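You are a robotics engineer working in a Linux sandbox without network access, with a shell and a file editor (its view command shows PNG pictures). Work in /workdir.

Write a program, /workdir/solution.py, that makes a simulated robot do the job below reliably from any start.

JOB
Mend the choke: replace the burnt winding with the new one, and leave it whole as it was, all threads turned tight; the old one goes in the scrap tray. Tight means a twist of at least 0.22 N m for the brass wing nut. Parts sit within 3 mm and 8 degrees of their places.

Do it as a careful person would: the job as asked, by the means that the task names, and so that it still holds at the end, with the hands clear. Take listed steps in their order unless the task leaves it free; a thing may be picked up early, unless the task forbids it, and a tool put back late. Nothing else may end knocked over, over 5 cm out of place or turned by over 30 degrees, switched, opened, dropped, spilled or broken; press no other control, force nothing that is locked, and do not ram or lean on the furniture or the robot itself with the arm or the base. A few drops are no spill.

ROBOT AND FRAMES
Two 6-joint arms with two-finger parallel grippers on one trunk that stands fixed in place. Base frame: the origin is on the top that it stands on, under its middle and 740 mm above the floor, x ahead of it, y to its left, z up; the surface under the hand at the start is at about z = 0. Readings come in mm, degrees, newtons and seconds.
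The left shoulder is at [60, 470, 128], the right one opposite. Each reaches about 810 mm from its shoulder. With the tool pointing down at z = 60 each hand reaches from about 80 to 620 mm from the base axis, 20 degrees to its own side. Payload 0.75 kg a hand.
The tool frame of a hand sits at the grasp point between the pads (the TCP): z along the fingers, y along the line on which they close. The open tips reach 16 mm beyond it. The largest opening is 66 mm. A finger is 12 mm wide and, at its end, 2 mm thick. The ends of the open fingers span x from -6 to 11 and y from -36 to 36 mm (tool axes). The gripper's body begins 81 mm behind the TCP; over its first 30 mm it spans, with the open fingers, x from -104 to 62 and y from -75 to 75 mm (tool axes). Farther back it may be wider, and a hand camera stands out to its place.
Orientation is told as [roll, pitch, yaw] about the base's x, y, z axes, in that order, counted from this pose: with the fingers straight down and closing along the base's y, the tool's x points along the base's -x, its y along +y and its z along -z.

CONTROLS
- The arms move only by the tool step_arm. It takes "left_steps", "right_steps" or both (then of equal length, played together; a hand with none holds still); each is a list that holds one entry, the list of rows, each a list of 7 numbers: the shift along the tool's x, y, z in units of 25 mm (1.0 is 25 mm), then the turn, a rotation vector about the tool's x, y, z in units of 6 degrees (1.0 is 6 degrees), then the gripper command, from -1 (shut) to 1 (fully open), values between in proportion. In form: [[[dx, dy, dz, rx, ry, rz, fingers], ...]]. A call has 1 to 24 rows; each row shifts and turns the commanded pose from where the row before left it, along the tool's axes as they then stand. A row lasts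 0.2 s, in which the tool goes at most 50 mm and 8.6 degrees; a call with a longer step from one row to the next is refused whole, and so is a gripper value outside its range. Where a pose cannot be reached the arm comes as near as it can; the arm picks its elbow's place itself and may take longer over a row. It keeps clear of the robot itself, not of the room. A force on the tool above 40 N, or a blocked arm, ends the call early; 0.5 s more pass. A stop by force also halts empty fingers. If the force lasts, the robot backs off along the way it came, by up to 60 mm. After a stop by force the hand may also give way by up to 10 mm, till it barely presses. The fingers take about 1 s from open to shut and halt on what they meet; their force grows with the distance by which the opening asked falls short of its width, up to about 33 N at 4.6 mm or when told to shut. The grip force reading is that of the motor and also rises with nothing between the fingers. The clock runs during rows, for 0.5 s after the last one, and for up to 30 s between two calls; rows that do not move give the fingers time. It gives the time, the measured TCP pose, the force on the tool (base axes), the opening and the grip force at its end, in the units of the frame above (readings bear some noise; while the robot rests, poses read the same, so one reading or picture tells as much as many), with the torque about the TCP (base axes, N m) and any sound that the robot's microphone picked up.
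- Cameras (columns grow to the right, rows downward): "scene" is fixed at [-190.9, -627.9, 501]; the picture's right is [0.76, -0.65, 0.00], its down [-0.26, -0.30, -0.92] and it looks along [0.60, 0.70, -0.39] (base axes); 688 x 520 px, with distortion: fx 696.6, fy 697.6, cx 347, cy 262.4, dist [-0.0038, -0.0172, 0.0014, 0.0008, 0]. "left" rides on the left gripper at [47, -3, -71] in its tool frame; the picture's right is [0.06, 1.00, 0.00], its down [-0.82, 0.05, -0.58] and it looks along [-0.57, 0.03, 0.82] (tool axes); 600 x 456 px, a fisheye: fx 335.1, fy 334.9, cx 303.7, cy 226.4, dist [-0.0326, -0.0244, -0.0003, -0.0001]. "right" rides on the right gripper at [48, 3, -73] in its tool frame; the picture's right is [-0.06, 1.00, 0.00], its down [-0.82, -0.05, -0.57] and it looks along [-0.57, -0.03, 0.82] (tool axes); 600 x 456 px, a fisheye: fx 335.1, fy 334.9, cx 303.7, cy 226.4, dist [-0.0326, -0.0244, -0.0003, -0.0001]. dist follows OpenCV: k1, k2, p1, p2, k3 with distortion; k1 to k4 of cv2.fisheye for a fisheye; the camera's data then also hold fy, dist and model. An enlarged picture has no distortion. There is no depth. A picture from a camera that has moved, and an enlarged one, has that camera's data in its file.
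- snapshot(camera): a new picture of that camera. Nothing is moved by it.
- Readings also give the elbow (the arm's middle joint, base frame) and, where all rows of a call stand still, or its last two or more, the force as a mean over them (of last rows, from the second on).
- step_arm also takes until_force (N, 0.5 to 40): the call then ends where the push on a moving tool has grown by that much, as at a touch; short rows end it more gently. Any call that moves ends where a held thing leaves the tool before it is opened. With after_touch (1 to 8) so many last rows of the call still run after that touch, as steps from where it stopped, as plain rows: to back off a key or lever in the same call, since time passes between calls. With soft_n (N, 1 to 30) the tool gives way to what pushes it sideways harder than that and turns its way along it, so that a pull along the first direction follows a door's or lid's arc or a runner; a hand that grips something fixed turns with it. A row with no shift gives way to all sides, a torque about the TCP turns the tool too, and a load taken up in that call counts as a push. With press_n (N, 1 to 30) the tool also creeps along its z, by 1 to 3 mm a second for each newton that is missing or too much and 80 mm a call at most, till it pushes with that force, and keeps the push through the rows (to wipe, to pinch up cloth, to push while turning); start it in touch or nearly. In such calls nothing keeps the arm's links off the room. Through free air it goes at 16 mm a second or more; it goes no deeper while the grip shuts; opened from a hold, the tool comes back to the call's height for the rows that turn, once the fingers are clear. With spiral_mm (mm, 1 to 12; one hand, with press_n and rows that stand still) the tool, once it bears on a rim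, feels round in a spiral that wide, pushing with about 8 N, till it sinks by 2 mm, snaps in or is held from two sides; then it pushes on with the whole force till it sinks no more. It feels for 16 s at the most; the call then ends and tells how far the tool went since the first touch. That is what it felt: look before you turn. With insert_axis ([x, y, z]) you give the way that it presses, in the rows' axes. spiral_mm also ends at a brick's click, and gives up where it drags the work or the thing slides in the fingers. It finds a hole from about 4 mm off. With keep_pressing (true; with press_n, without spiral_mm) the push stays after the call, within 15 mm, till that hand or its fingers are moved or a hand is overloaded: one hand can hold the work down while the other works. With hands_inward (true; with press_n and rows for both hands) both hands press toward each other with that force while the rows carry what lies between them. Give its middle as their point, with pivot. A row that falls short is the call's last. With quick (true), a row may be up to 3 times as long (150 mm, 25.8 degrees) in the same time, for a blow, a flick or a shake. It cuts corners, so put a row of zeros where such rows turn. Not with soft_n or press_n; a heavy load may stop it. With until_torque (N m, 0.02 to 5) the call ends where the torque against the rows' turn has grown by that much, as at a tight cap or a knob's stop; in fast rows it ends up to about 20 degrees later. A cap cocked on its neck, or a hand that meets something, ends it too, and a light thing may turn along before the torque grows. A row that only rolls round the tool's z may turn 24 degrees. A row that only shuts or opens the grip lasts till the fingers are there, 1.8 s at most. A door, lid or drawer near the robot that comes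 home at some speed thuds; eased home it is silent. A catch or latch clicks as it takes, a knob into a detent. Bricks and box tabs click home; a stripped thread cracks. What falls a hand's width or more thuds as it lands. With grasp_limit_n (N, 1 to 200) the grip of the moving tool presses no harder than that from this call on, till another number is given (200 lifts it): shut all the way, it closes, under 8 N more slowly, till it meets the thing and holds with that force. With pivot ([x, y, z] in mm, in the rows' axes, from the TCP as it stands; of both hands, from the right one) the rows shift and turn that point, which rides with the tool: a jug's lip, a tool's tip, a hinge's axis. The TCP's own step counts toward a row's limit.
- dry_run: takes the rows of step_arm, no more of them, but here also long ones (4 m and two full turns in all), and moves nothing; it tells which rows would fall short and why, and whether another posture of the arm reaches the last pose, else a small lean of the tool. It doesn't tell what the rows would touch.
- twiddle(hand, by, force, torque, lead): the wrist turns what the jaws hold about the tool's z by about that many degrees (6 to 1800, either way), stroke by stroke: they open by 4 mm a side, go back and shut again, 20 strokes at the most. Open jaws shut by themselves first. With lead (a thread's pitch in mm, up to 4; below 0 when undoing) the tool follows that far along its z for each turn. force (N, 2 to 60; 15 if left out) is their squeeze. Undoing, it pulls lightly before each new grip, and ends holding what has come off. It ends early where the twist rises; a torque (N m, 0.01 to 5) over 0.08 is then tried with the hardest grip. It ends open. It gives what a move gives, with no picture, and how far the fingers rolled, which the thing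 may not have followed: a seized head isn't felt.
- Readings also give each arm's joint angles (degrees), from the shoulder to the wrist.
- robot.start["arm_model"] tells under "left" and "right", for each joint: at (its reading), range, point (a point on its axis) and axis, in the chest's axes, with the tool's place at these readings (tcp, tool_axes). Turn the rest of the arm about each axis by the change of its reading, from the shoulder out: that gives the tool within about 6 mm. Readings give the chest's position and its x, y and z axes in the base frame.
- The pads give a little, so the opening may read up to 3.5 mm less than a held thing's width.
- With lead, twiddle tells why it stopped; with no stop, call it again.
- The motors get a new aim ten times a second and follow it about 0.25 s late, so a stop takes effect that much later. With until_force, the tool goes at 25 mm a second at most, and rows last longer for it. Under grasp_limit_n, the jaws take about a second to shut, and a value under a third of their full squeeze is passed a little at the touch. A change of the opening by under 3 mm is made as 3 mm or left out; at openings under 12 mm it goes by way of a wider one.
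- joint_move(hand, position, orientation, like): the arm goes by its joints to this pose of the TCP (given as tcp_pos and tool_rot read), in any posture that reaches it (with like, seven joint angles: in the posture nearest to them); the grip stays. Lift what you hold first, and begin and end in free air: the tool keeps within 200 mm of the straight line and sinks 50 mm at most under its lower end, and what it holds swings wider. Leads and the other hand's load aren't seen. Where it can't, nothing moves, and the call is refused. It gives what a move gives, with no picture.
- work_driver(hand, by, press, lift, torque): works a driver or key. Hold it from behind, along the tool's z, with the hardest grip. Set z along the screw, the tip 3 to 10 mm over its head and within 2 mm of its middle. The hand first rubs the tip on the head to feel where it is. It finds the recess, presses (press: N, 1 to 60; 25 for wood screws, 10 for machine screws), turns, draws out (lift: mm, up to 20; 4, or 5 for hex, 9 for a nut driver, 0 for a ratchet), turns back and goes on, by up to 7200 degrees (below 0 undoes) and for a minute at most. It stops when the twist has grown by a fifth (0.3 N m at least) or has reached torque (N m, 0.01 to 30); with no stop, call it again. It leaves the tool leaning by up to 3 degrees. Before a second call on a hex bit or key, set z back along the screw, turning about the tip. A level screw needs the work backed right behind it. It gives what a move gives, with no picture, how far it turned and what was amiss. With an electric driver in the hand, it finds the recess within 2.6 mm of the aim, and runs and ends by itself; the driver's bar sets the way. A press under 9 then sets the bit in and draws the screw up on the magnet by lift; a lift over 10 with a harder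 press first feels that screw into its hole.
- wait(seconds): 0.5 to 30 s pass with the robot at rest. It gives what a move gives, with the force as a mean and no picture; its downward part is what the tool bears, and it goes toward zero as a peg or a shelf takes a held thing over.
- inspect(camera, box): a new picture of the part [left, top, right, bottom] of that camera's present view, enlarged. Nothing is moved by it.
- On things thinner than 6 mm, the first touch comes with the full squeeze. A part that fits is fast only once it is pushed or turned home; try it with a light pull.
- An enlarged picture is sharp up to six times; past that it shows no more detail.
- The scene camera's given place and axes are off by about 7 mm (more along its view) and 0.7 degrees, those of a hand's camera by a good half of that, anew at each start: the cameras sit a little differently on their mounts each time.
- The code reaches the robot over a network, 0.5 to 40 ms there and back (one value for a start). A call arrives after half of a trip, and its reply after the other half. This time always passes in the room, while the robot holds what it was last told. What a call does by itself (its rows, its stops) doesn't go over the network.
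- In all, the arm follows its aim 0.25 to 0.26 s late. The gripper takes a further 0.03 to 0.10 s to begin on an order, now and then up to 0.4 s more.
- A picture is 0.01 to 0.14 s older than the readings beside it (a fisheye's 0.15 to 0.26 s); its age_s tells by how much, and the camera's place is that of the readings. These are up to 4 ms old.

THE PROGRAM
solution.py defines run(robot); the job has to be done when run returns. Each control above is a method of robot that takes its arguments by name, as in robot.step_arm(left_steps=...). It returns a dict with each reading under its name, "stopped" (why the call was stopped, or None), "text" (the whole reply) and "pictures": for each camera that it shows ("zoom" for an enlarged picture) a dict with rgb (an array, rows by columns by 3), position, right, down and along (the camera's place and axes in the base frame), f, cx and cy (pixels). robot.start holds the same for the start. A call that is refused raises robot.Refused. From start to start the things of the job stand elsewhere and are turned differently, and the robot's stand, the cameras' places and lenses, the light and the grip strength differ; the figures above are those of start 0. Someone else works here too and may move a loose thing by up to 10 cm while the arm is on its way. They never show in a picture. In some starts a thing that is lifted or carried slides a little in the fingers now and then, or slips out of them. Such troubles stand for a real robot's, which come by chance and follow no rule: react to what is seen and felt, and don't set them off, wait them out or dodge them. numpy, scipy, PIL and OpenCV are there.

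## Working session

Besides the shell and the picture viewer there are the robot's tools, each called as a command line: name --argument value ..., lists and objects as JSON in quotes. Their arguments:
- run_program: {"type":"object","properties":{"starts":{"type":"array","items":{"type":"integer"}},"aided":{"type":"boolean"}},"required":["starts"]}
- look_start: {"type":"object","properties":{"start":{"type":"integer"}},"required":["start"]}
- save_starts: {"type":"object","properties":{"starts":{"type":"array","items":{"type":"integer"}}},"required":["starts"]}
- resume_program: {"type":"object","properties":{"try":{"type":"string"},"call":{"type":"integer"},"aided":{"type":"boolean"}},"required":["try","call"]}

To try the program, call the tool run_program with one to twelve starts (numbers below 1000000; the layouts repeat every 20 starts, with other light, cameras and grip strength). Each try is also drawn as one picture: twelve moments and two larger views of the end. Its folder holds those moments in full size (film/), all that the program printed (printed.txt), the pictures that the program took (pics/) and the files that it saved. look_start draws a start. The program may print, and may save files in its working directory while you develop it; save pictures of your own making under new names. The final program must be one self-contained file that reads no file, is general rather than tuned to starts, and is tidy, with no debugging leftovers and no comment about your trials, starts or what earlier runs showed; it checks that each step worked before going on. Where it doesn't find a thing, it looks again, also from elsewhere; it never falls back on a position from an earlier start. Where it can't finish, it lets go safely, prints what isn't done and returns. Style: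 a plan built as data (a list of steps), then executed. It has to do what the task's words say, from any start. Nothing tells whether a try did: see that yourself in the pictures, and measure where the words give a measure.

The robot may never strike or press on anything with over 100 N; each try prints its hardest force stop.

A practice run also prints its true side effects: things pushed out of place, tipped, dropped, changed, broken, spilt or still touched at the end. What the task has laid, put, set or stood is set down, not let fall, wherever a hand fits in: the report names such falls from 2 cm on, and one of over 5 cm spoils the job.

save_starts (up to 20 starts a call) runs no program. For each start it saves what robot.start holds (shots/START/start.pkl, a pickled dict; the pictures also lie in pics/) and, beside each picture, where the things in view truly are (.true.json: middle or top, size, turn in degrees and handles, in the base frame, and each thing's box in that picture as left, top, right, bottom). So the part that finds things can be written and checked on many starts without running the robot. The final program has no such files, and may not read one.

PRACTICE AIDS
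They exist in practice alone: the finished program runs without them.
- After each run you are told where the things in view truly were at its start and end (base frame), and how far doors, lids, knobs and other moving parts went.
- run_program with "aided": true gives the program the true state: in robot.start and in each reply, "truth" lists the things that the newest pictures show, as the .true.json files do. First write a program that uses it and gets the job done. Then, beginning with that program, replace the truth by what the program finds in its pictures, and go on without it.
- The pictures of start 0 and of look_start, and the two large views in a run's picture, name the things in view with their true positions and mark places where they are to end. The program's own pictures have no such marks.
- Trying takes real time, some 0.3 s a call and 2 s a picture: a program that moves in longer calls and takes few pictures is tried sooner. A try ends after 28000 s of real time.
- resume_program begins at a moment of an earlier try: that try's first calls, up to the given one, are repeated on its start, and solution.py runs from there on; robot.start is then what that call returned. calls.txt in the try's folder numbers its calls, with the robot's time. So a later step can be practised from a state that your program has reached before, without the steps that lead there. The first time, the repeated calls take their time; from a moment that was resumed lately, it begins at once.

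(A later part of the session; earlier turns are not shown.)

```bash
cd /workdir && wc -l src/*.py dev/*.py && cat build.sh && cat src/a_geometry.py src/b_shapes.py
```

```text
  160 src/a_geometry.py
   66 src/b_shapes.py
  174 src/c_vision.py
  238 src/d_arm.py
   65 dev/arm1.py
   45 dev/base.py
   36 dev/geofit.py
   27 dev/hooks.py
   26 dev/kin.py
   30 dev/model.py
   18 dev/mont.py
   21 dev/plot.py
   36 dev/t1.py
  200 dev/vis.py
 1142 total
#!/bin/bash
cd /workdir; cat src/*.py > lib.py
if [ -n "$1" ]; then cat lib.py dev/hooks.py "$@" > solution.py; else cp lib.py solution.py; fi
python3 -m py_compile solution.py
"""Mend the choke: take it apart, swap the burnt winding for the new one, put it together again.

The arms' readings are some degrees off, so every step is guided by the hand cameras: wire models of the
choke and its parts are fitted to the edges in the pictures.  Lengths are in mm, angles in degrees, and a
pose is a 4 x 4 matrix.  A part's origin is the middle of its underside, with x along the choke.
"""
import math
from functools import lru_cache

import cv2
import numpy as np
from scipy.spatial import ConvexHull
from scipy.spatial.transform import Rotation


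class Failed(Exception):
    """A step cannot be finished."""


# ---------------------------------------------------------------- poses

DOWN = np.diag([-1.0, 1.0, -1.0])       # the tool's axes with the fingers straight down
norm = np.linalg.norm


def turn(vector):
    return Rotation.from_rotvec(vector, degrees=True).as_matrix()


def pose(p=(0, 0, 0), R=None, yaw=0.0):
    T = np.eye(4)
    T[:3, :3] = turn([0, 0, yaw]) if R is None else R
    T[:3, 3] = p
    return T


def inv(T):
    return pose(-T[:3, :3].T @ T[:3, 3], T[:3, :3].T)


def apply(T, P):
    return P @ T[:3, :3].T + T[:3, 3]


def twist(d):
    return pose(d[:3], turn(d[3:]))


def rotation_vector(R):
    return Rotation.from_matrix(R).as_rotvec(degrees=True)


def gap(A, B):
    """The shift and the turn from pose B to pose A."""
    return np.r_[A[:3, 3] - B[:3, 3], rotation_vector(A[:3, :3] @ B[:3, :3].T)]


def raised(T, dz):
    return pose([0, 0, dz]) @ T


def yaw_of(T):
    return math.degrees(math.atan2(T[1, 0], T[0, 0]))


def tilt_of(T):
    return math.degrees(math.acos(min(1.0, abs(T[2, 2]))))


def lever(r):
    """Carries a small shift and turn from one point to another that lies r from it."""
    S = np.eye(6)
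    S[:3, 3:] = np.radians(np.cross(np.eye(3), r).T)
    return S


def spread(*sigma):
    return np.diag(np.square(np.array(sigma, float)))


# ---------------------------------------------------------------- wire models

def rectangle(a, b, r=0.0, at=(0, 0)):
    corners = [(1, 1), (-1, 1), (-1, -1), (1, -1)]
    return np.array([(sx * (a / 2 - r) + r * math.cos(t), sy * (b / 2 - r) + r * math.sin(t))
                     for k, (sx, sy) in enumerate(corners)
                     for t in np.radians(np.linspace(0, 90, 5 if r else 1) + 90 * k)]) + at


def circle(r, at=(0, 0)):
    t = np.radians(np.arange(0, 360, 15))
    return 1.004 * r * np.c_[np.cos(t), np.sin(t)] + at


def level(outline, z):
    return np.c_[outline, np.full(len(outline), z)]


def rim(outline, z, up=1, weight=1.0):
    """Edges drawn on a level face.  An edge is: two ends, two face normals, sharpness, weight."""
    A = level(outline, z)
    return np.c_[A, np.roll(A, 1, 0), np.tile([0, 0, up, 0, 0, up, 1, weight], (len(A), 1))]


class Solid:
    """The convex hull of some points; with weight 0 it only hides what lies behind it."""

    def __init__(self, points, weight=1.0, colour=None):
        points = np.asarray(points, float)
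        hull = ConvexHull(points)
        faces = hull.equations
        self.planes = np.unique(faces.round(5), axis=0)
        edges = []
        for i, neighbours in enumerate(hull.neighbors):
            for k, j in enumerate(neighbours):
                bend = faces[i, :3] @ faces[j, :3]
                if j > i and bend < 0.99999:
                    a, b = np.delete(hull.simplices[i], k)
                    edges.append(np.r_[points[a], points[b], faces[i, :3], faces[j, :3], bend < 0.8, weight])
        self.edges = np.array(edges)
        triangles = points[hull.simplices]
        area = norm(np.cross(triangles[:, 1] - triangles[:, 0], triangles[:, 2] - triangles[:, 0]), axis=1)
        rng = np.random.default_rng(0)
        k = rng.choice(len(area), 120, p=area / area.sum())
        self.skin = np.einsum('nk,nkd->nd', rng.dirichlet([1, 1, 1], len(k)), triangles[k])
        self.corners = points[hull.vertices]
        self.colour = colour


def prism(outline, z0, z1, weight=1.0, colour=None):
    return Solid(np.vstack([level(outline, z0), level(outline, z1)]), weight, colour)


class Shape:
    """Convex solids and drawn edges that make up one rigid thing."""

    def __init__(self, solids, rims=()):
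        self.solids = solids
        edges = np.vstack([s.edges for s in solids] + list(rims))
        self.edges = edges[edges[:, 13] > 0]
        self.planes = np.vstack([s.planes for s in solids])
        self.first = np.cumsum([0] + [len(s.planes) for s in solids])[:-1]
        self.points = np.vstack([np.vstack([s.corners, s.skin]) for s in solids])
        low, high = self.points.min(0), self.points.max(0)
        self.middle, self.radius = (low + high) / 2, norm(high - low) / 2

    def hides(self, eye, P, grow=0.0):
        """Which of the points P cannot be seen from the eye."""
        d0 = self.planes[:, :3] @ eye + self.planes[:, 3] - grow
        d1 = P @ self.planes[:, :3].T + self.planes[:, 3] - grow
        t = d0 / (d0 - d1 + 1e-12)
        enter = np.where(d0 > 0, np.where(d1 < 0, t, 9.0), 0.0)
        leave = np.where((d0 <= 0) & (d1 > 0), t, 1.0)
        return (np.maximum.reduceat(enter, self.first, 1) < np.minimum.reduceat(leave, self.first, 1)).any(1)

    def distance(self, P):
        """A lower bound on the distance to the nearest of the points P."""
        return np.maximum.reduceat(P @ self.planes[:, :3].T + self.planes[:, 3], self.first, 1).min()


STUD_X, STUD_TOP, LEG_X, LEG_TOP = 86.0, 127.0, 52.0, 74.0
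WINDING_Z, BAR_Z, BUSH_Z, NUT_Z = 26.0, 96.0, 105.0, 114.0


def winding_solids(colours, x=0.0, z=0.0):
    flange, at = rectangle(46, 48, 3, (x, 0)), (x, 0)
    return [prism(flange, z, z + 2.3, 1, colours[0]), prism(flange, z + 43.7, z + 46, 1, colours[0]),
            prism(rectangle(43, 45, 8, at), z + 2, z + 44, 0, colours[1]),
            prism(rectangle(43.9, 45.9, 8.4, at), z + 16.5, z + 29.6, 1, colours[2])]


def winding_shape(colours):
    hole = rectangle(23, 25)
    return Shape(winding_solids(colours), [rim(hole, 46), rim(hole, 0, -1)])


def core_shape():
    solids = [prism(rectangle(203.4, 83), 0, 3.8), prism(rectangle(150, 47.2), 23.8, 26),
              prism(rectangle(150, 30), 3, 24, 0), prism(rectangle(22, 24), 26, LEG_TOP - 2, 0)]
    for side in (-1, 1):
        solids += winding_solids(('white', 'red', 'yellow'), side * LEG_X, WINDING_Z)
        at = (side * STUD_X, 0)
        solids.append(prism(circle(2.9, at), 3, STUD_TOP - 1.5))
        solids.append(Solid(np.vstack([level(circle(2.9, at), STUD_TOP - 1.5), level(circle(2, at), STUD_TOP)])))
    return Shape(solids)


def nut_shape():
    wing = [(6.8, 2.9), (12.6, 4.9), (16.7, 10.9), (16.7, 16.5), (14.5, 19.4), (10, 18.4), (4.9, 8.4)]
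    wings = [Solid([(side * x, y, z) for x, z in wing for y in (-1.5, 1.5)], 1, 'brass') for side in (-1, 1)]
    return Shape([prism(circle(7), 0, 9, 1, 'brass')] + wings)


CORE = core_shape()
NUT = nut_shape()
BUSH = Shape([prism(circle(7.9), 0, 9, 1, 'white')])
BAR = Shape([prism(rectangle(192, 20, 3), 0, 9, 1, 'steel')])
YOKE = Shape([prism(rectangle(126, 24), 0, 22, 1, 'steel')])
NEW_WINDING = winding_shape(('white', 'red', 'yellow'))
BURNT_WINDING = winding_shape(('dark', 'dark', 'dark'))
TRAY = Shape([prism(rectangle(170, 120, 10), 0, 32, 1, 'red')], [rim(rectangle(164, 114, 7), 32)])


@lru_cache(None)
def gripper_shape(opening):
    """The fingers and the body in the tool's frame; the fingers' outline makes its edges."""
    solids, outline = [], []
    for side in (-1, 1):
        def at(x, y, z):
            return [x, side * (y + opening / 2), z]
        near, far, back = at(8.4, -0.1, 16), at(-1.65, -0.1, 16), at(8.4, 1.5, 16)
        shoulder, heel = at(17, 20.6, -27), at(-23.6, 6.1, -45)
        solids.append(Solid([near, far, back, at(-1.65, 1.5, 16), at(17, 4.3, -27), shoulder, heel,
                             at(-23.6, 25, -45), at(-26, 7, -56), at(19, 30, -56), at(19, 7, -56)], 0))
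        knuckle = [(17, -30), (22, -35), (24.5, -41), (24, -48), (21, -80), (-21, -80), (-21, -50)]
        solids.append(Solid([at(x, y, z) for x, z in knuckle for y in (5.2, 29)], 0))
        outline += [a + b + [1, 0, -1, 1, 0, -1, 1, 1]
                    for a, b in ((near, far), (near, back), (back, shoulder), (far, heel))]
    solids.append(prism(rectangle(55, 150, at=(-5, 0)), -110, -81, 0))
    return Shape(solids, [np.array(outline, float)])


HOUSING = Shape([prism(rectangle(166, 70, at=(-21, 0)), -120, -81, 0),
                 prism(rectangle(44, 44, at=(52, 0)), -100, -62, 0)])
```

```bash
cd /workdir && cat src/c_vision.py src/d_arm.py
```

```text
# ---------------------------------------------------------------- pictures

class View:
    """One picture with its lens."""

    def __init__(self, picture):
        self.f = np.array([picture['f'], picture.get('fy', picture['f'])])
        self.c = np.array([picture['cx'], picture['cy']])
        self.bend = picture['dist'] if picture.get('model') == 'fisheye' else None
        axes = np.c_[picture['right'], picture['down'], picture['along']]
        self.told = pose(picture['position'], Rotation.from_matrix(axes).as_matrix())
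        self.image = cv2.GaussianBlur(picture['rgb'].astype(np.float32), (0, 0), 0.7)
        self.size = np.array(self.image.shape[1::-1])
        self.maps = None

    def stretch(self, angle):
        k, a = self.bend, angle * angle
        return 1 + a * (k[0] + a * (k[1] + a * (k[2] + a * k[3])))

    def project(self, P):
        if self.bend is None:
            return P[..., :2] / np.maximum(P[..., 2:], 1.0) * self.f + self.c
        r = np.hypot(P[..., 0], P[..., 1]) + 1e-9
        angle = np.minimum(np.arctan2(r, P[..., 2]), 1.3)
        return P[..., :2] * (angle * self.stretch(angle) / r)[..., None] * self.f + self.c

    def inside(self, U):
        ok = ((U > 4) & (U < self.size - 5)).all(-1)
        return ok if self.bend is None else ok & (norm((U - self.c) / self.f, axis=-1) < 0.93)

    def sample(self, U):
        return cv2.remap(self.image, U.astype(np.float32), None, cv2.INTER_LINEAR, borderMode=cv2.BORDER_REPLICATE)

    def edge_maps(self):
        """How strong the edges of each of eight directions are near each pixel, from coarse to fine."""
        if self.maps is None:
            image = cv2.GaussianBlur(self.image, (0, 0), 1.0)
            grey = image.mean(2, keepdims=True)
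            image = np.concatenate([grey, 1.4 * (image - grey)], 2)
            gx, gy = cv2.Sobel(image, cv2.CV_32F, 1, 0) / 8, cv2.Sobel(image, cv2.CV_32F, 0, 1) / 8
            xx, xy, yy = (gx * gx).sum(2), (gx * gy).sum(2), (gy * gy).sum(2)
            power, angle = (xx + yy) / (grey[..., 0] + 40) ** 2, np.arctan2(2 * xy, xx - yy)
            layers = [power / (power + FAINT ** 2) * np.maximum(0, np.cos(angle - k * math.pi / 4)) ** 2
                      for k in range(8)]
            self.maps = [np.stack([cv2.GaussianBlur(cv2.dilate(m, np.ones((r, r))), (0, 0), r / 2) for m in layers])
                         for r in (9, 5, 3)]
        return self.maps

    def edges_across(self, U, along, reach):
        """The edges met on a line across each piece: the line's direction, their offsets and strengths."""
        across = np.c_[-along[:, 1], along[:, 0]] / (norm(along, axis=1)[:, None] + 1e-9)
        steps = np.arange(-reach - 2, reach + 3.0)
        grid = (U[:, None, None] + along[:, None, None] * np.linspace(-0.8, 0.8, 5)[:, None, None]
                + across[:, None, None] * steps[:, None])
        profile = self.sample(grid.reshape(len(U), -1, 2)).reshape(len(U), 5, -1, 3).mean(1)
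        slope = (profile[:, 2:] - profile[:, :-2]) / 2
        grey = slope.mean(2, keepdims=True)
        g = np.sqrt(grey[..., 0] ** 2 + 2 * ((slope - grey) ** 2).sum(2))
        a, b, c = g[:, :-2], g[:, 1:-1], g[:, 2:]
        power = (b / (profile[:, 2:-2].mean(2) + 40)) ** 2
        strength = np.where((b >= a) & (b > c), power / (power + FAINT ** 2), 0)
        return across, steps[2:-2] + (strength > 0) * 0.5 * (a - c) / np.minimum(a - 2 * b + c, -1e-6), strength


FAINT = 0.03        # the relative contrast of an edge that counts half


class Fit:
    """Where a shape was seen: its pose, the offset from the guess, the share of its edges that were
    found, the amount of edge in view and the information matrix of the offset."""

    def __init__(self, T, offset, score=0.0, amount=0.0, information=np.zeros((6, 6))):
        self.T, self.offset, self.score, self.amount, self.information = T, offset, score, amount, information


class Sight:
    """Pictures from one place of a camera, the wide one first.  `blinds` lists what may hide a shape,
    as (shape, pose, margin)."""

    def __init__(self, view, camera):
        self.views, self.camera = [view], camera

    def pixels(self, view, P):
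        return view.project(apply(inv(self.camera), P))

    def visible(self, shape, T, P, blinds):
        eye = apply(inv(T), self.camera[:3, 3])
        P = P + (eye - P) * (0.8 / norm(eye - P, axis=1))[:, None]
        ok = ~shape.hides(eye, P, -0.05)
        for other, at, margin in blinds:
            M = inv(at) @ T
            ok[ok] = ~other.hides(apply(M, eye), apply(M, P[ok]), margin)
        return ok

    def pieces(self, view, shape, T, blinds, length=10.0):
        """The visible edges cut into pieces of so many pixels: their middles, half lengths and weights."""
        eye, E = apply(inv(T), self.camera[:3, 3]), shape.edges
        one, two = [((eye - E[:, :3]) * E[:, k:k + 3]).sum(1) > 0 for k in (6, 9)]
        E = E[(one != two) | (one & (E[:, 12] > 0))]
        A, run = E[:, :3], E[:, 3:6] - E[:, :3]
        ray = A + run / 2 - eye
        seen = norm(np.cross(run, ray), axis=1) / (ray * ray).sum(1) * view.f[0]
        count = np.clip(np.round(seen / length), 1, 120).astype(int)
        i = np.repeat(np.arange(len(E)), count)
        k = np.arange(len(i)) - np.repeat(np.cumsum(count) - count, count)
        H = run[i] / count[i, None] / 2
        P, W = A[i] + H * (2 * k[:, None] + 1), E[i, 13] * np.minimum(1, (seen / count)[i] / length)
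        ok = view.inside(self.pixels(view, apply(T, P))) & (W > 0.03)
        ok[ok] = self.visible(shape, T, P[ok], blinds)
        return P[ok], H[ok], W[ok]

    def search(self, view, shape, guess, pivot, doubt, blinds, seed=0):
        """The likely offset (about the pivot, of covariance `doubt`) at which most edges agree."""
        P, H, W = self.pieces(view, shape, guess, blinds, 12.0)
        if len(P) < 4:
            return np.zeros(6)
        rng = np.random.default_rng(seed)
        if len(P) > 200:
            k = rng.choice(len(P), 200, replace=False, p=W / W.sum())
            P, H, W = P[k], H[k], np.ones(200)
        along = self.pixels(view, apply(guess, P + H)) - self.pixels(view, apply(guess, P))
        direction = np.round(np.arctan2(along[:, 0], -along[:, 1]) / np.pi * 8).astype(int) % 8
        Q, M, root = apply(inv(pivot) @ guess, P), inv(self.camera) @ pivot, np.linalg.cholesky(doubt)
        Z = np.vstack([np.zeros(6), rng.normal(size=(2500, 6)) * 1.2])
        for scale, step in ((0, 0.3), (0, 0.15), (1, 0.1), (1, 0.05), (2, 0.03), (2, 0)):
            D = Z @ root.T
            U = view.project(Q @ (M[:3, :3] @ turn(D[:, 3:])).transpose(0, 2, 1) + apply(M, D[:, :3])[:, None])
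            U = U.round().astype(int).clip(0, view.size - 1)
            score = view.edge_maps()[scale][direction, U[..., 1], U[..., 0]] @ W / W.sum() - 0.004 * (Z * Z).sum(1)
            best = Z[np.argsort(-score)[:30]]
            Z = np.vstack([best, np.repeat(best, 20, 0) + rng.normal(size=(600, 6)) * step])
        return root @ best[0]

    def refine(self, views, shape, guess, pivot, doubt, blinds, offset=np.zeros(6), widths=(4, 2.5, 1.5, 1)):
        """Draws the shape's edges onto the pictures' edges, looking ever nearer to them."""
        M, prior = inv(pivot) @ guess, np.linalg.inv(doubt)
        for width in widths:
            T, found = pivot @ twist(offset) @ M, []
            nudged = [pivot @ twist(offset + e) @ M for e in np.eye(6) * 0.01]
            for view in views:
                P, H, W = self.pieces(view, shape, T, blinds)
                if len(P) > 2:
                    U = self.pixels(view, apply(T, P))
                    along = self.pixels(view, apply(T, P + H)) - U
                    across, at, strength = view.edges_across(U, along, int(2.5 * width + 2))
                    J = [((self.pixels(view, apply(N, P)) - U) * across).sum(1) / 0.01 for N in nudged]
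                    found.append((np.array(J).T, at, strength, W))
            if not found:
                return Fit(guess, np.zeros(6))
            J, at, strength, W = map(np.concatenate, zip(*found))
            step = np.zeros(6)
            for _ in range(5):
                belief = strength * np.exp(-0.5 * ((at - (J @ step)[:, None]) / width) ** 2)
                total = belief.sum(1)
                weighted = J.T * (W * total / (total + 0.15) / width ** 2)
                information = weighted @ J
                step = np.linalg.solve(information + prior,
                                       weighted @ ((belief * at).sum(1) / (total + 1e-9)) - prior @ offset)
            offset = offset + step
        score = W @ (strength * np.exp(-0.5 * ((at - (J @ step)[:, None]) / 1.3) ** 2)).max(1) / W.sum()
        return Fit(pivot @ twist(offset) @ M, offset, score, W.sum(), information)

    def fit(self, shape, guess, pivot, doubt, blinds=(), searches=1):
        """The best of the fits that start from the guess itself and from some searches round it."""
        fits = []
        for k in range(searches + 1):
            start = self.search(self.views[0], shape, guess, pivot, doubt, blinds, k) if k else np.zeros(6)
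            fit = self.refine(self.views[:1], shape, guess, pivot, doubt, blinds, start)
            if len(self.views) > 1:
                fit = self.refine(self.views, shape, guess, pivot, doubt, blinds, fit.offset, (4, 2.5, 1.5, 1.2))
            fits.append(fit)
        return max(fits, key=lambda f: f.score - 0.002 * f.offset @ np.linalg.solve(doubt, f.offset))


# ---------------------------------------------------------------- the arms

JOINTS = [0, 1, 3, 4, 5, 6]             # the third of the seven readings belongs to no joint
ROW = np.array([25, 25, 25, 6, 6, 6.0])
OPEN = 66.0


class Chain:
    """An arm's kinematics as its motors tell them."""

    def __init__(self, model, chest):
        self.zero = np.array(model['at'])[JOINTS]
        self.points = np.array(model['point'])[JOINTS] + chest
        self.axes = np.array(model['axis'])[JOINTS]
        self.axes /= norm(self.axes, axis=1)[:, None]
        self.tool = pose(np.array(model['tcp']) + chest, Rotation.from_matrix(np.array(model['tool_axes']).T).as_matrix())
        self.low, self.high = np.array(model['range'])[JOINTS].T + [[2], [-2]]
        self.low[2] = 11.0              # keep the elbow bent

    def forward(self, q):
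        """The tool's pose and its Jacobian."""
        R, t, axes, points = np.eye(3), np.zeros(3), [], []
        for step, axis, point in zip(turn(self.axes * (q - self.zero)[:, None]), self.axes, self.points):
            axes.append(R @ axis)
            points.append(R @ point + t)
            R, t = R @ step, t + R @ (point - step @ point)
        T = pose(t, R) @ self.tool
        return T, np.vstack([np.radians(np.cross(axes, T[:3, 3] - np.array(points)).T), np.array(axes).T])

    def inverse(self, T, q):
        """The joint angles near q that put the tool at T, or None."""
        for _ in range(40):
            now, J = self.forward(q)
            step = np.linalg.solve(J, gap(T, now))
            q = q + step * min(1.0, 25 / (abs(step).max() + 1e-9))
            q[2] = max(q[2], 4.0)
            if abs(step).max() < 1e-3:
                q[5] = (q[5] + 180) % 360 - 180
                return q if (q >= self.low).all() and (q <= self.high).all() else None
        return None


class Errors:
    """A Kalman filter on how both tools truly stand against the readings.  Its state: the shift of the
    robot against the choke, and for each arm its joints' offsets, its foot's shift and its tool's shift."""

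    HUB = pose([300, 0, 100])

    def __init__(self):
        arm = [1.2, 1.2, 1.0, 3.0, 2.5, 3.0] + [3, 3, 5, 1.2, 0.8, 0.4] + [0.3, 0.3, 0.3, 0.2, 0.2, 0.2]
        self.x, self.P = np.zeros(42), spread(10, 10, 1, 0.1, 0.1, 3, *arm, *arm)

    def terms(self, arm):
        joints, foot, tool = self.x[6 + 18 * arm:24 + 18 * arm].reshape(3, 6)
        return self.HUB @ twist(self.x[:6] + foot) @ inv(self.HUB), joints, twist(tool)

    def sensitivity(self, arm, T, J):
        H, S = np.zeros((6, 42)), lever(T[:3, 3] - self.HUB[:3, 3])
        H[:, :6] = S
        H[:, 6 + 18 * arm:24 + 18 * arm] = np.hstack([J, S, np.kron(np.eye(2), T[:3, :3])])
        return H

    def loosen(self, arm, T, mm, degrees):
        S, foot = lever(self.HUB[:3, 3] - T[:3, 3]), slice(12 + 18 * arm, 18 + 18 * arm)
        self.P[foot, foot] += S @ spread(mm, mm, 1.5 * mm, degrees, degrees, degrees) @ S.T

    def update(self, H, miss, noise):
        gain = self.P @ H.T @ np.linalg.inv(H @ self.P @ H.T + noise)
        self.x, self.P = self.x + gain @ miss, self.P - gain @ H @ self.P


class Hand:
    """One arm.  Each joint stands still until its command leads it by more than a friction band, and it
    sags: so a move leads the joints by that band and ends with the command back in the band's middle."""

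    SAG = np.array([0, 0.098, 0.02, 0, 0, 0])           # degrees for each mm that a degree lifts the tool
    SAG_PER_KG = np.array([0, 0.25, 0.1, 0.1, 0.1, 0])

    def __init__(self, robot, name, errors):
        self.robot, self.name, self.errors = robot, name, errors
        self.index, self.side = (0, 1) if name == 'left' else (1, -1)
        self.chain = Chain(robot.start['arm_model'][name], np.array(robot.start['chest position']))
        self.band = np.array([0.12, 1.05, 0.37, 0.16, 0.19, 0.14])
        self.bias = np.zeros(6)
        self.unsure = np.tile(spread(0.2, 0.08), (6, 1, 1))
        self.load, self.grip, self.part, self.mount, self.seen_from = 0.0, 1.0, None, None, None
        self.read(robot.start)
        self.command = self.chain.forward(self.q + self.slack(self.q))[0]

    def read(self, reply):
        name = self.name
        self.told = pose(reply[name + '_tcp_pos'],
                         Rotation.from_euler('xyz', reply[name + '_tool_rot'], degrees=True).as_matrix() @ DOWN)
        q = np.array(reply[name + '_joint angles'])[JOINTS]
        T, J = self.chain.forward(q)
        w = np.array([10, 10, 10, 20, 20, 20.0])
        self.q = q + np.linalg.lstsq(np.vstack([J * w[:, None], 25 * np.eye(6)]),
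                                     np.r_[w * gap(self.told, T), np.zeros(6)], rcond=None)[0]
        self.opening = reply[name + '_gripper_width']
        self.torque = np.array(reply[name + '_wrist_torque'])
        self.reply = reply

    def tool(self, q=None):
        """Where the tool truly is."""
        foot, joints, tool = self.errors.terms(self.index)
        return foot @ self.chain.forward((self.q if q is None else q) + joints)[0] @ tool

    def solve(self, T, near=None):
        """The readings at which the tool truly is at T, or None."""
        foot, joints, tool = self.errors.terms(self.index)
        q = self.chain.inverse(inv(foot) @ T @ inv(tool), (self.q if near is None else near) + joints)
        if q is None or (q - joints < self.chain.low).any() or (q - joints > self.chain.high).any():
            return None
        return q - joints

    def slack(self, q):
        """By how much the command has to differ from q for the joints to rest there without strain."""
        return self.bias + (self.SAG + self.load * self.SAG_PER_KG) * self.chain.forward(q)[1][2]

    def send(self, rows, **options):
        """Plays the rows; tells why they were stopped, or None."""
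        for i in range(0, len(rows), 24):
            part = [[float(v) for v in row] for row in rows[i:i + 24]]
            self.read(self.robot.step_arm(**{self.name + '_steps': [part]}, **options))
            if self.reply['stopped']:
                self.command = self.told
                self.unsure[:, 0, 0] += 0.3 ** 2
                return self.reply['stopped']
            for row in part:
                self.command = self.command @ twist(row[:6] * ROW)
        return None

    def rows(self, commands):
        """The rows that take the command through these joint angles."""
        rows, last = [], self.command
        for q in commands:
            goal = self.chain.forward(q)[0]
            step = inv(last) @ goal
            count = math.ceil(max(norm(step[:3, 3]) / 48, norm(rotation_vector(step[:3, :3])) / 8.4, 0.1))
            for left in range(count, 0, -1):
                step = inv(last) @ goal
                d = np.r_[step[:3, 3], rotation_vector(step[:3, :3])] / left
                rows.append([*(d / ROW), self.grip])
                last = last @ twist(d)
        return rows

    def line(self, start, goal, speed):
        """Joint angles along the straight line between two postures, with a gentle start and end."""
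        A, B = self.chain.forward(start)[0], self.chain.forward(goal)[0]
        effort = max(norm(gap(A, B)[:3]) / speed, abs(goal - start)[[0, 3, 5]].max() / 6.5)
        pace = np.r_[0.3, 0.7, np.ones(math.ceil(effort - 2)), 0.6, 0.3, 0.1] if effort > 2 else np.ones(math.ceil(effort * 1.5 + 1e-9))
        path = []
        for f in np.cumsum(pace)[:-1] / pace.sum():
            q = start + f * (goal - start)
            R = self.chain.forward(q)[0][:3, :3]
            axis = A[:3, 2] + f * (B[:3, 2] - A[:3, 2])
            R = turn(np.degrees(np.cross(R[:, 2], axis / norm(axis)))) @ R
            exact = self.chain.inverse(pose(A[:3, 3] + f * (B[:3, 3] - A[:3, 3]), R), q)
            path.append(q if exact is None else exact)
        return path + [goal]

    def drive(self, goals, speed=25.0, free=True):
        """Goes straight from posture to posture.  In free air it learns the bands from where it stops."""
        start, path = self.q, [self.q]
        for goal in goals:
            path += self.line(path[-1], goal, speed)
        goal, way, commands = path[-1], np.zeros(6), []
        for before, q in zip(path, path[1:]):
            way = np.where(abs(q - before) > 0.004, np.sign(q - before), way)
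            way[abs(np.array(path) - start).max(0) < 0.035] = 0
            commands.append(q + self.slack(q) + way * self.band)
        stopped = self.send(self.rows(commands + [commands[-1]] * 2 + [goal + self.slack(goal)]))
        if free and not stopped:
            self.learn(start, goal, way)
        return stopped

    def learn(self, start, goal, way):
        travel = norm(gap(self.chain.forward(goal)[0], self.chain.forward(start)[0])[:3])
        for j in np.flatnonzero(way):
            P, h = self.unsure[j], np.array([1, way[j]])
            P += spread(0.03 + min(0.2, 0.002 * travel), 0.01)
            short = goal[j] - self.q[j]
            if (self.q[j] - start[j]) * way[j] < 0.02:
                short += 0.5 * way[j] * min(abs(short), 0.2 * self.band[j] + 0.03)
            gain = P @ h / (h @ P @ h + (0.06 + min(0.25, 0.004 * travel)) ** 2)
            self.bias[j] += gain[0] * np.clip(short, -1.5, 1.5)
            self.band[j] = max(0.05, self.band[j] + gain[1] * np.clip(short, -0.5, 0.5))
            P -= np.outer(gain, h @ P)

    def settle(self, T, tolerance=0.4, speed=12.0, free=True, tries=6):
        """Goes to T in a straight line and corrects till the readings agree; tells whether they do."""
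        goal = self.solve(T)
        if goal is None:
            raise Failed(f'the {self.name} hand cannot reach {T[:3, 3].round()}')
        for attempt in range(tries + 1):
            miss = gap(self.tool(), T)
            if norm(miss[:2]) < tolerance and abs(miss[2]) < 2.5 * tolerance and norm(miss[3:]) < 0.2 + 0.5 * tolerance:
                return True
            if attempt == tries or self.drive([goal], speed, free):
                return False

    def fingers(self, opening):
        self.grip = opening / OPEN * 2 - 1
        self.send([[0] * 6 + [self.grip]] * 2)

    def roll(self, by, pace=22.5, **options):
        """Turns the last joint alone."""
        count = math.ceil(abs(by) / pace)
        return self.send([[0, 0, 0, 0, 0, by / count / 6, self.grip]] * count, **options)

    def look(self):
        view = View(self.robot.snapshot(camera=self.name)['pictures'][self.name])
        if self.mount is None:
            self.mount = inv(self.told) @ view.told
        return Sight(view, self.tool() @ self.mount)

    def zoom(self, sight, point, size):
        """Adds an enlarged picture of what lies within size / 2 of the point."""
        wide = sight.views[0]
        side = int(np.clip(size / norm(point - sight.camera[:3, 3]) * wide.f[0], 100, 330))
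        corner = np.clip(sight.pixels(wide, point) - side / 2, 0, wide.size - side).astype(int).tolist()
        reply = self.robot.inspect(camera=self.name, box=corner + [corner[0] + side, corner[1] + side])
        sight.views.append(View(reply['pictures']['zoom']))

    def blind(self):
        return gripper_shape(round(self.opening)), self.tool(), 1.2

    def find_mount(self):
        """Finds how the camera truly sits, from the outline of the open fingers."""
        sight, tool = self.look(), self.tool()
        self.zoom(sight, tool[:3, 3], 80)
        outline = gripper_shape(self.opening)
        bare = Shape([prism(rectangle(1, 1), 900, 901, 0)], [outline.edges])
        fit = sight.fit(bare, tool, pose(sight.camera[:3, 3]), spread(4, 4, 4, 0.3, 0.3, 0.3), searches=3)
        self.mount = inv(fit.T) @ sight.camera
        return fit.score
```

```bash
cd /workdir && cat dev/hooks.py dev/t1.py dev/mont.py
```

```text
# ======== dev hooks
import time, pickle
np.set_printoptions(precision=2, suppress=True, linewidth=200)
LOG = open('log.txt', 'w')
def log(*a):
    print(*a, file=LOG, flush=True)
def overlay(sight, items, blinds=(), name=None):
    ims = []
    for v in sight.views:
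        im = v.image.clip(0,255).astype(np.uint8).copy()
        for k, (sh, T) in enumerate(items):
            P, H, W = sight.pieces(v, sh, T, list(blinds)+[(s,t,0) for s,t in items if t is not T])
            for a, b in zip(sight.pixels(v, apply(T, P-H*.4)), sight.pixels(v, apply(T, P+H*.4))):
                cv2.line(im, tuple((a*16).astype(int)), tuple((b*16).astype(int)), [(0,255,0),(0,255,255),(255,0,255)][min(k,2)], 1, cv2.LINE_AA, 4)
        ims.append(cv2.copyMakeBorder(im, 0, 600-im.shape[0], 0, 0, 0))
    im = np.hstack(ims)
    if name: cv2.imwrite(name, im[...,::-1])
    return im
_drive = Hand.drive
def drive(self, goals, speed=25.0, free=True):
    q0 = self.q
    r = _drive(self, goals, speed, free)
    g = lambda a,b: gap(self.chain.forward(a)[0], self.chain.forward(b)[0])
    log('   drive', self.name[0], 't=%.0f'%self.reply['t'], 'mv', g(goals[-1],q0)[:3].round(1), 'miss', g(self.q,goals[-1]), 'dq', self.q-goals[-1], 'bias', self.bias, 'band', self.band, 'F', self.reply[self.name+'_force'], r or '')
    return r
Hand.drive = drive
def run(robot):
    C=np.array([t for t in robot.start['truth'] if t['name']=='choke core'][0]['centre'])*[1,1,0]
    W=pose(C,yaw=-90)
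    E=Errors(); L=Hand(robot,'left',E); R=Hand(robot,'right',E)
    R.drive([R.solve(pose([260,-330,240],DOWN))])
    h=L
    log('mount',h.find_mount(),h.mount[:3,3])
    fixed=[(BAR,W@pose([0,0,BAR_Z]),0),(YOKE,W@pose([0,0,LEG_TOP]),0),(BURNT_WINDING,W@pose([0,0,26]),0)]+[(s,W@pose([x,0,z]),0) for x in(-86,86) for s,z in((BUSH,BUSH_Z),(NUT,NUT_Z))]
    def locate(sight,n=1):
        T=h.tool(); E.loosen(h.index,T,.3,.06); H=E.sensitivity(h.index,T,h.chain.forward(h.q)[1])
        f=sight.fit(CORE,W,pose(T[:3,3]),H@E.P@H.T+spread(.5,.5,.5,.2,.2,.2),fixed+[h.blind()],n)
        true=W@inv(f.T)@T
        E.update(H,gap(true,T),np.linalg.inv(f.information+np.eye(6)*1e-4)+spread(.1,.1,.1,.08,.08,.08))
        sight.camera=h.tool()@h.mount
        log('locate',round(f.score,2),round(f.amount),gap(true,T),'rest',gap(true,h.tool()))
    for p,yaw in (([-40,60,200],0),([-20,-10,190],-40),([0,86,185],0)):
        h.drive([h.solve(pose(C+p,turn([0,0,yaw])@DOWN))]); locate(h.look(),3)
    nut=W@pose([-86,0,NUT_Z]); del fixed[4]
    G=pose([0,0,19],turn([0,0,90])@DOWN)
    def see(nut,name):
        s=h.look(); h.zoom(s,nut[:3,3]+[0,0,5],55); locate(s)
        f=s.fit(NUT,nut,pose(nut[:3,3]),spread(.5,.5,1.5,1,1,6),fixed+[h.blind(),(CORE,W,0)])
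        log('nut',round(f.score,2),(inv(W)@f.T)[:3,3],round(yaw_of(f.T),1),round(tilt_of(f.T),1),'in tool',gap(inv(h.tool())@f.T,inv(G)),h.opening)
        overlay(s,[(CORE,W),(NUT,f.T)],[h.blind()]+fixed,name); return f.T
    h.settle(raised(nut@G,28)); nut=see(nut,'o0.png')
    h.fingers(46)
    G0=pose(nut[:3,3],yaw=yaw_of(nut))@G
    h.settle(raised(G0,28)); h.settle(G0); nut=see(nut,'o1.png')
    h.settle(pose(nut[:3,3],yaw=yaw_of(nut))@G)
    h.fingers(0); log('shut',h.opening,h.reply['left_grasp_force']); nut=see(nut,'o2.png')
    for i in range(6):
        r=h.roll(3); log('roll',r,h.q[5],h.torque,h.opening)
    nut=see(nut@pose(yaw=-15),'o3.png')
    for i in range(6):
        r=h.roll(-4); log('roll',r,h.q[5],h.torque,h.opening)
    nut=see(h.tool()@inv(G),'o4.png')
import sys
from PIL import Image, ImageDraw
def mont(files, out='/tmp/m.png', cols=3, size=(600,456)):
    rows=(len(files)+cols-1)//cols
    M=Image.new('RGB',(size[0]*min(cols,len(files)),size[1]*rows))
    for i,f in enumerate(files):
        im=Image.open(f).convert('RGB'); k=min(size[0]/im.size[0],size[1]/im.size[1])
        im=im.resize((int(im.size[0]*k),int(im.size[1]*k)),Image.LANCZOS)
        ImageDraw.Draw(im).text((3,3),f.split('/')[-1],fill=(0,255,0))
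        M.paste(im,((i%cols)*size[0],(i//cols)*size[1]))
    M.save(out)
if __name__=='__main__':
    a=sys.argv[1:]; cols=3; size=(600,456)
    while a[0].startswith('-'):
        if a[0]=='-c': cols=int(a[1])
        if a[0]=='-s': size=tuple(int(v) for v in a[1].split('x'))
        a=a[2:]
    mont(a,cols=cols,size=size)
```

run_program --starts '[3]' --aided true

```text
start 3: the program ran to its end; ended at 42 s after 43 calls; force stops 0; side effects: ch nut is still touched; picture: runs/006_start3/film.png
truly, at the start (base frame, mm): winding middle [370.0, 122.0, 49.0], turned -90.0 degrees; winding middle [472.0, 128.0, 23.0], turned 161.0 degrees; winding middle [370.0, 18.0, 49.0], turned -90.0 degrees; laminated iron yoke middle [370.0, 70.0, 85.0], turned -90.0 degrees; clamp bar middle [370.0, 70.0, 101.0], turned -90.0 degrees; white insulating bush middle [370.0, 156.0, 109.0], turned -90.0 degrees; white insulating bush middle [370.0, -16.0, 109.0], turned -90.0 degrees; brass wing nut middle [370.0, 156.0, 124.0], turned -90.0 degrees; brass wing nut middle [370.0, -16.0, 124.0], turned -90.0 degrees; burnt winding middle [370.0, 70.0, 49.0], turned -90.0 degrees; scrap tray top [430.0, -200.0, 4.0], turned -90.0 degrees; scrap tray middle [430.0, -200.0, 16.0], turned -90.0 degrees; choke core middle [370.0, 70.0, 64.0], turned -90.0 degrees
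truly, at the end (base frame, mm): winding middle [370.0, 122.0, 49.0], turned -90.0 degrees; winding middle [472.0, 128.0, 23.0], turned 161.0 degrees; winding middle [370.0, 18.0, 49.0], turned -90.0 degrees; laminated iron yoke middle [370.0, 70.0, 85.0], turned -90.0 degrees; clamp bar middle [370.0, 70.0, 101.0], turned -90.0 degrees; white insulating bush middle [370.0, 156.0, 109.0], turned -90.0 degrees; white insulating bush middle [370.0, -16.0, 109.0], turned -90.0 degrees; brass wing nut middle [370.0, 156.0, 124.0], turned -85.0 degrees; brass wing nut middle [370.0, -16.0, 124.0], turned -90.0 degrees; burnt winding middle [370.0, 70.0, 49.0], turned -90.0 degrees; scrap tray top [430.0, -200.0, 4.0], turned -90.0 degrees; choke core middle [370.0, 70.0, 64.0], turned -90.0 degrees; scrap tray middle [430.0, -200.0, 16.0], turned -90.0 degrees
```

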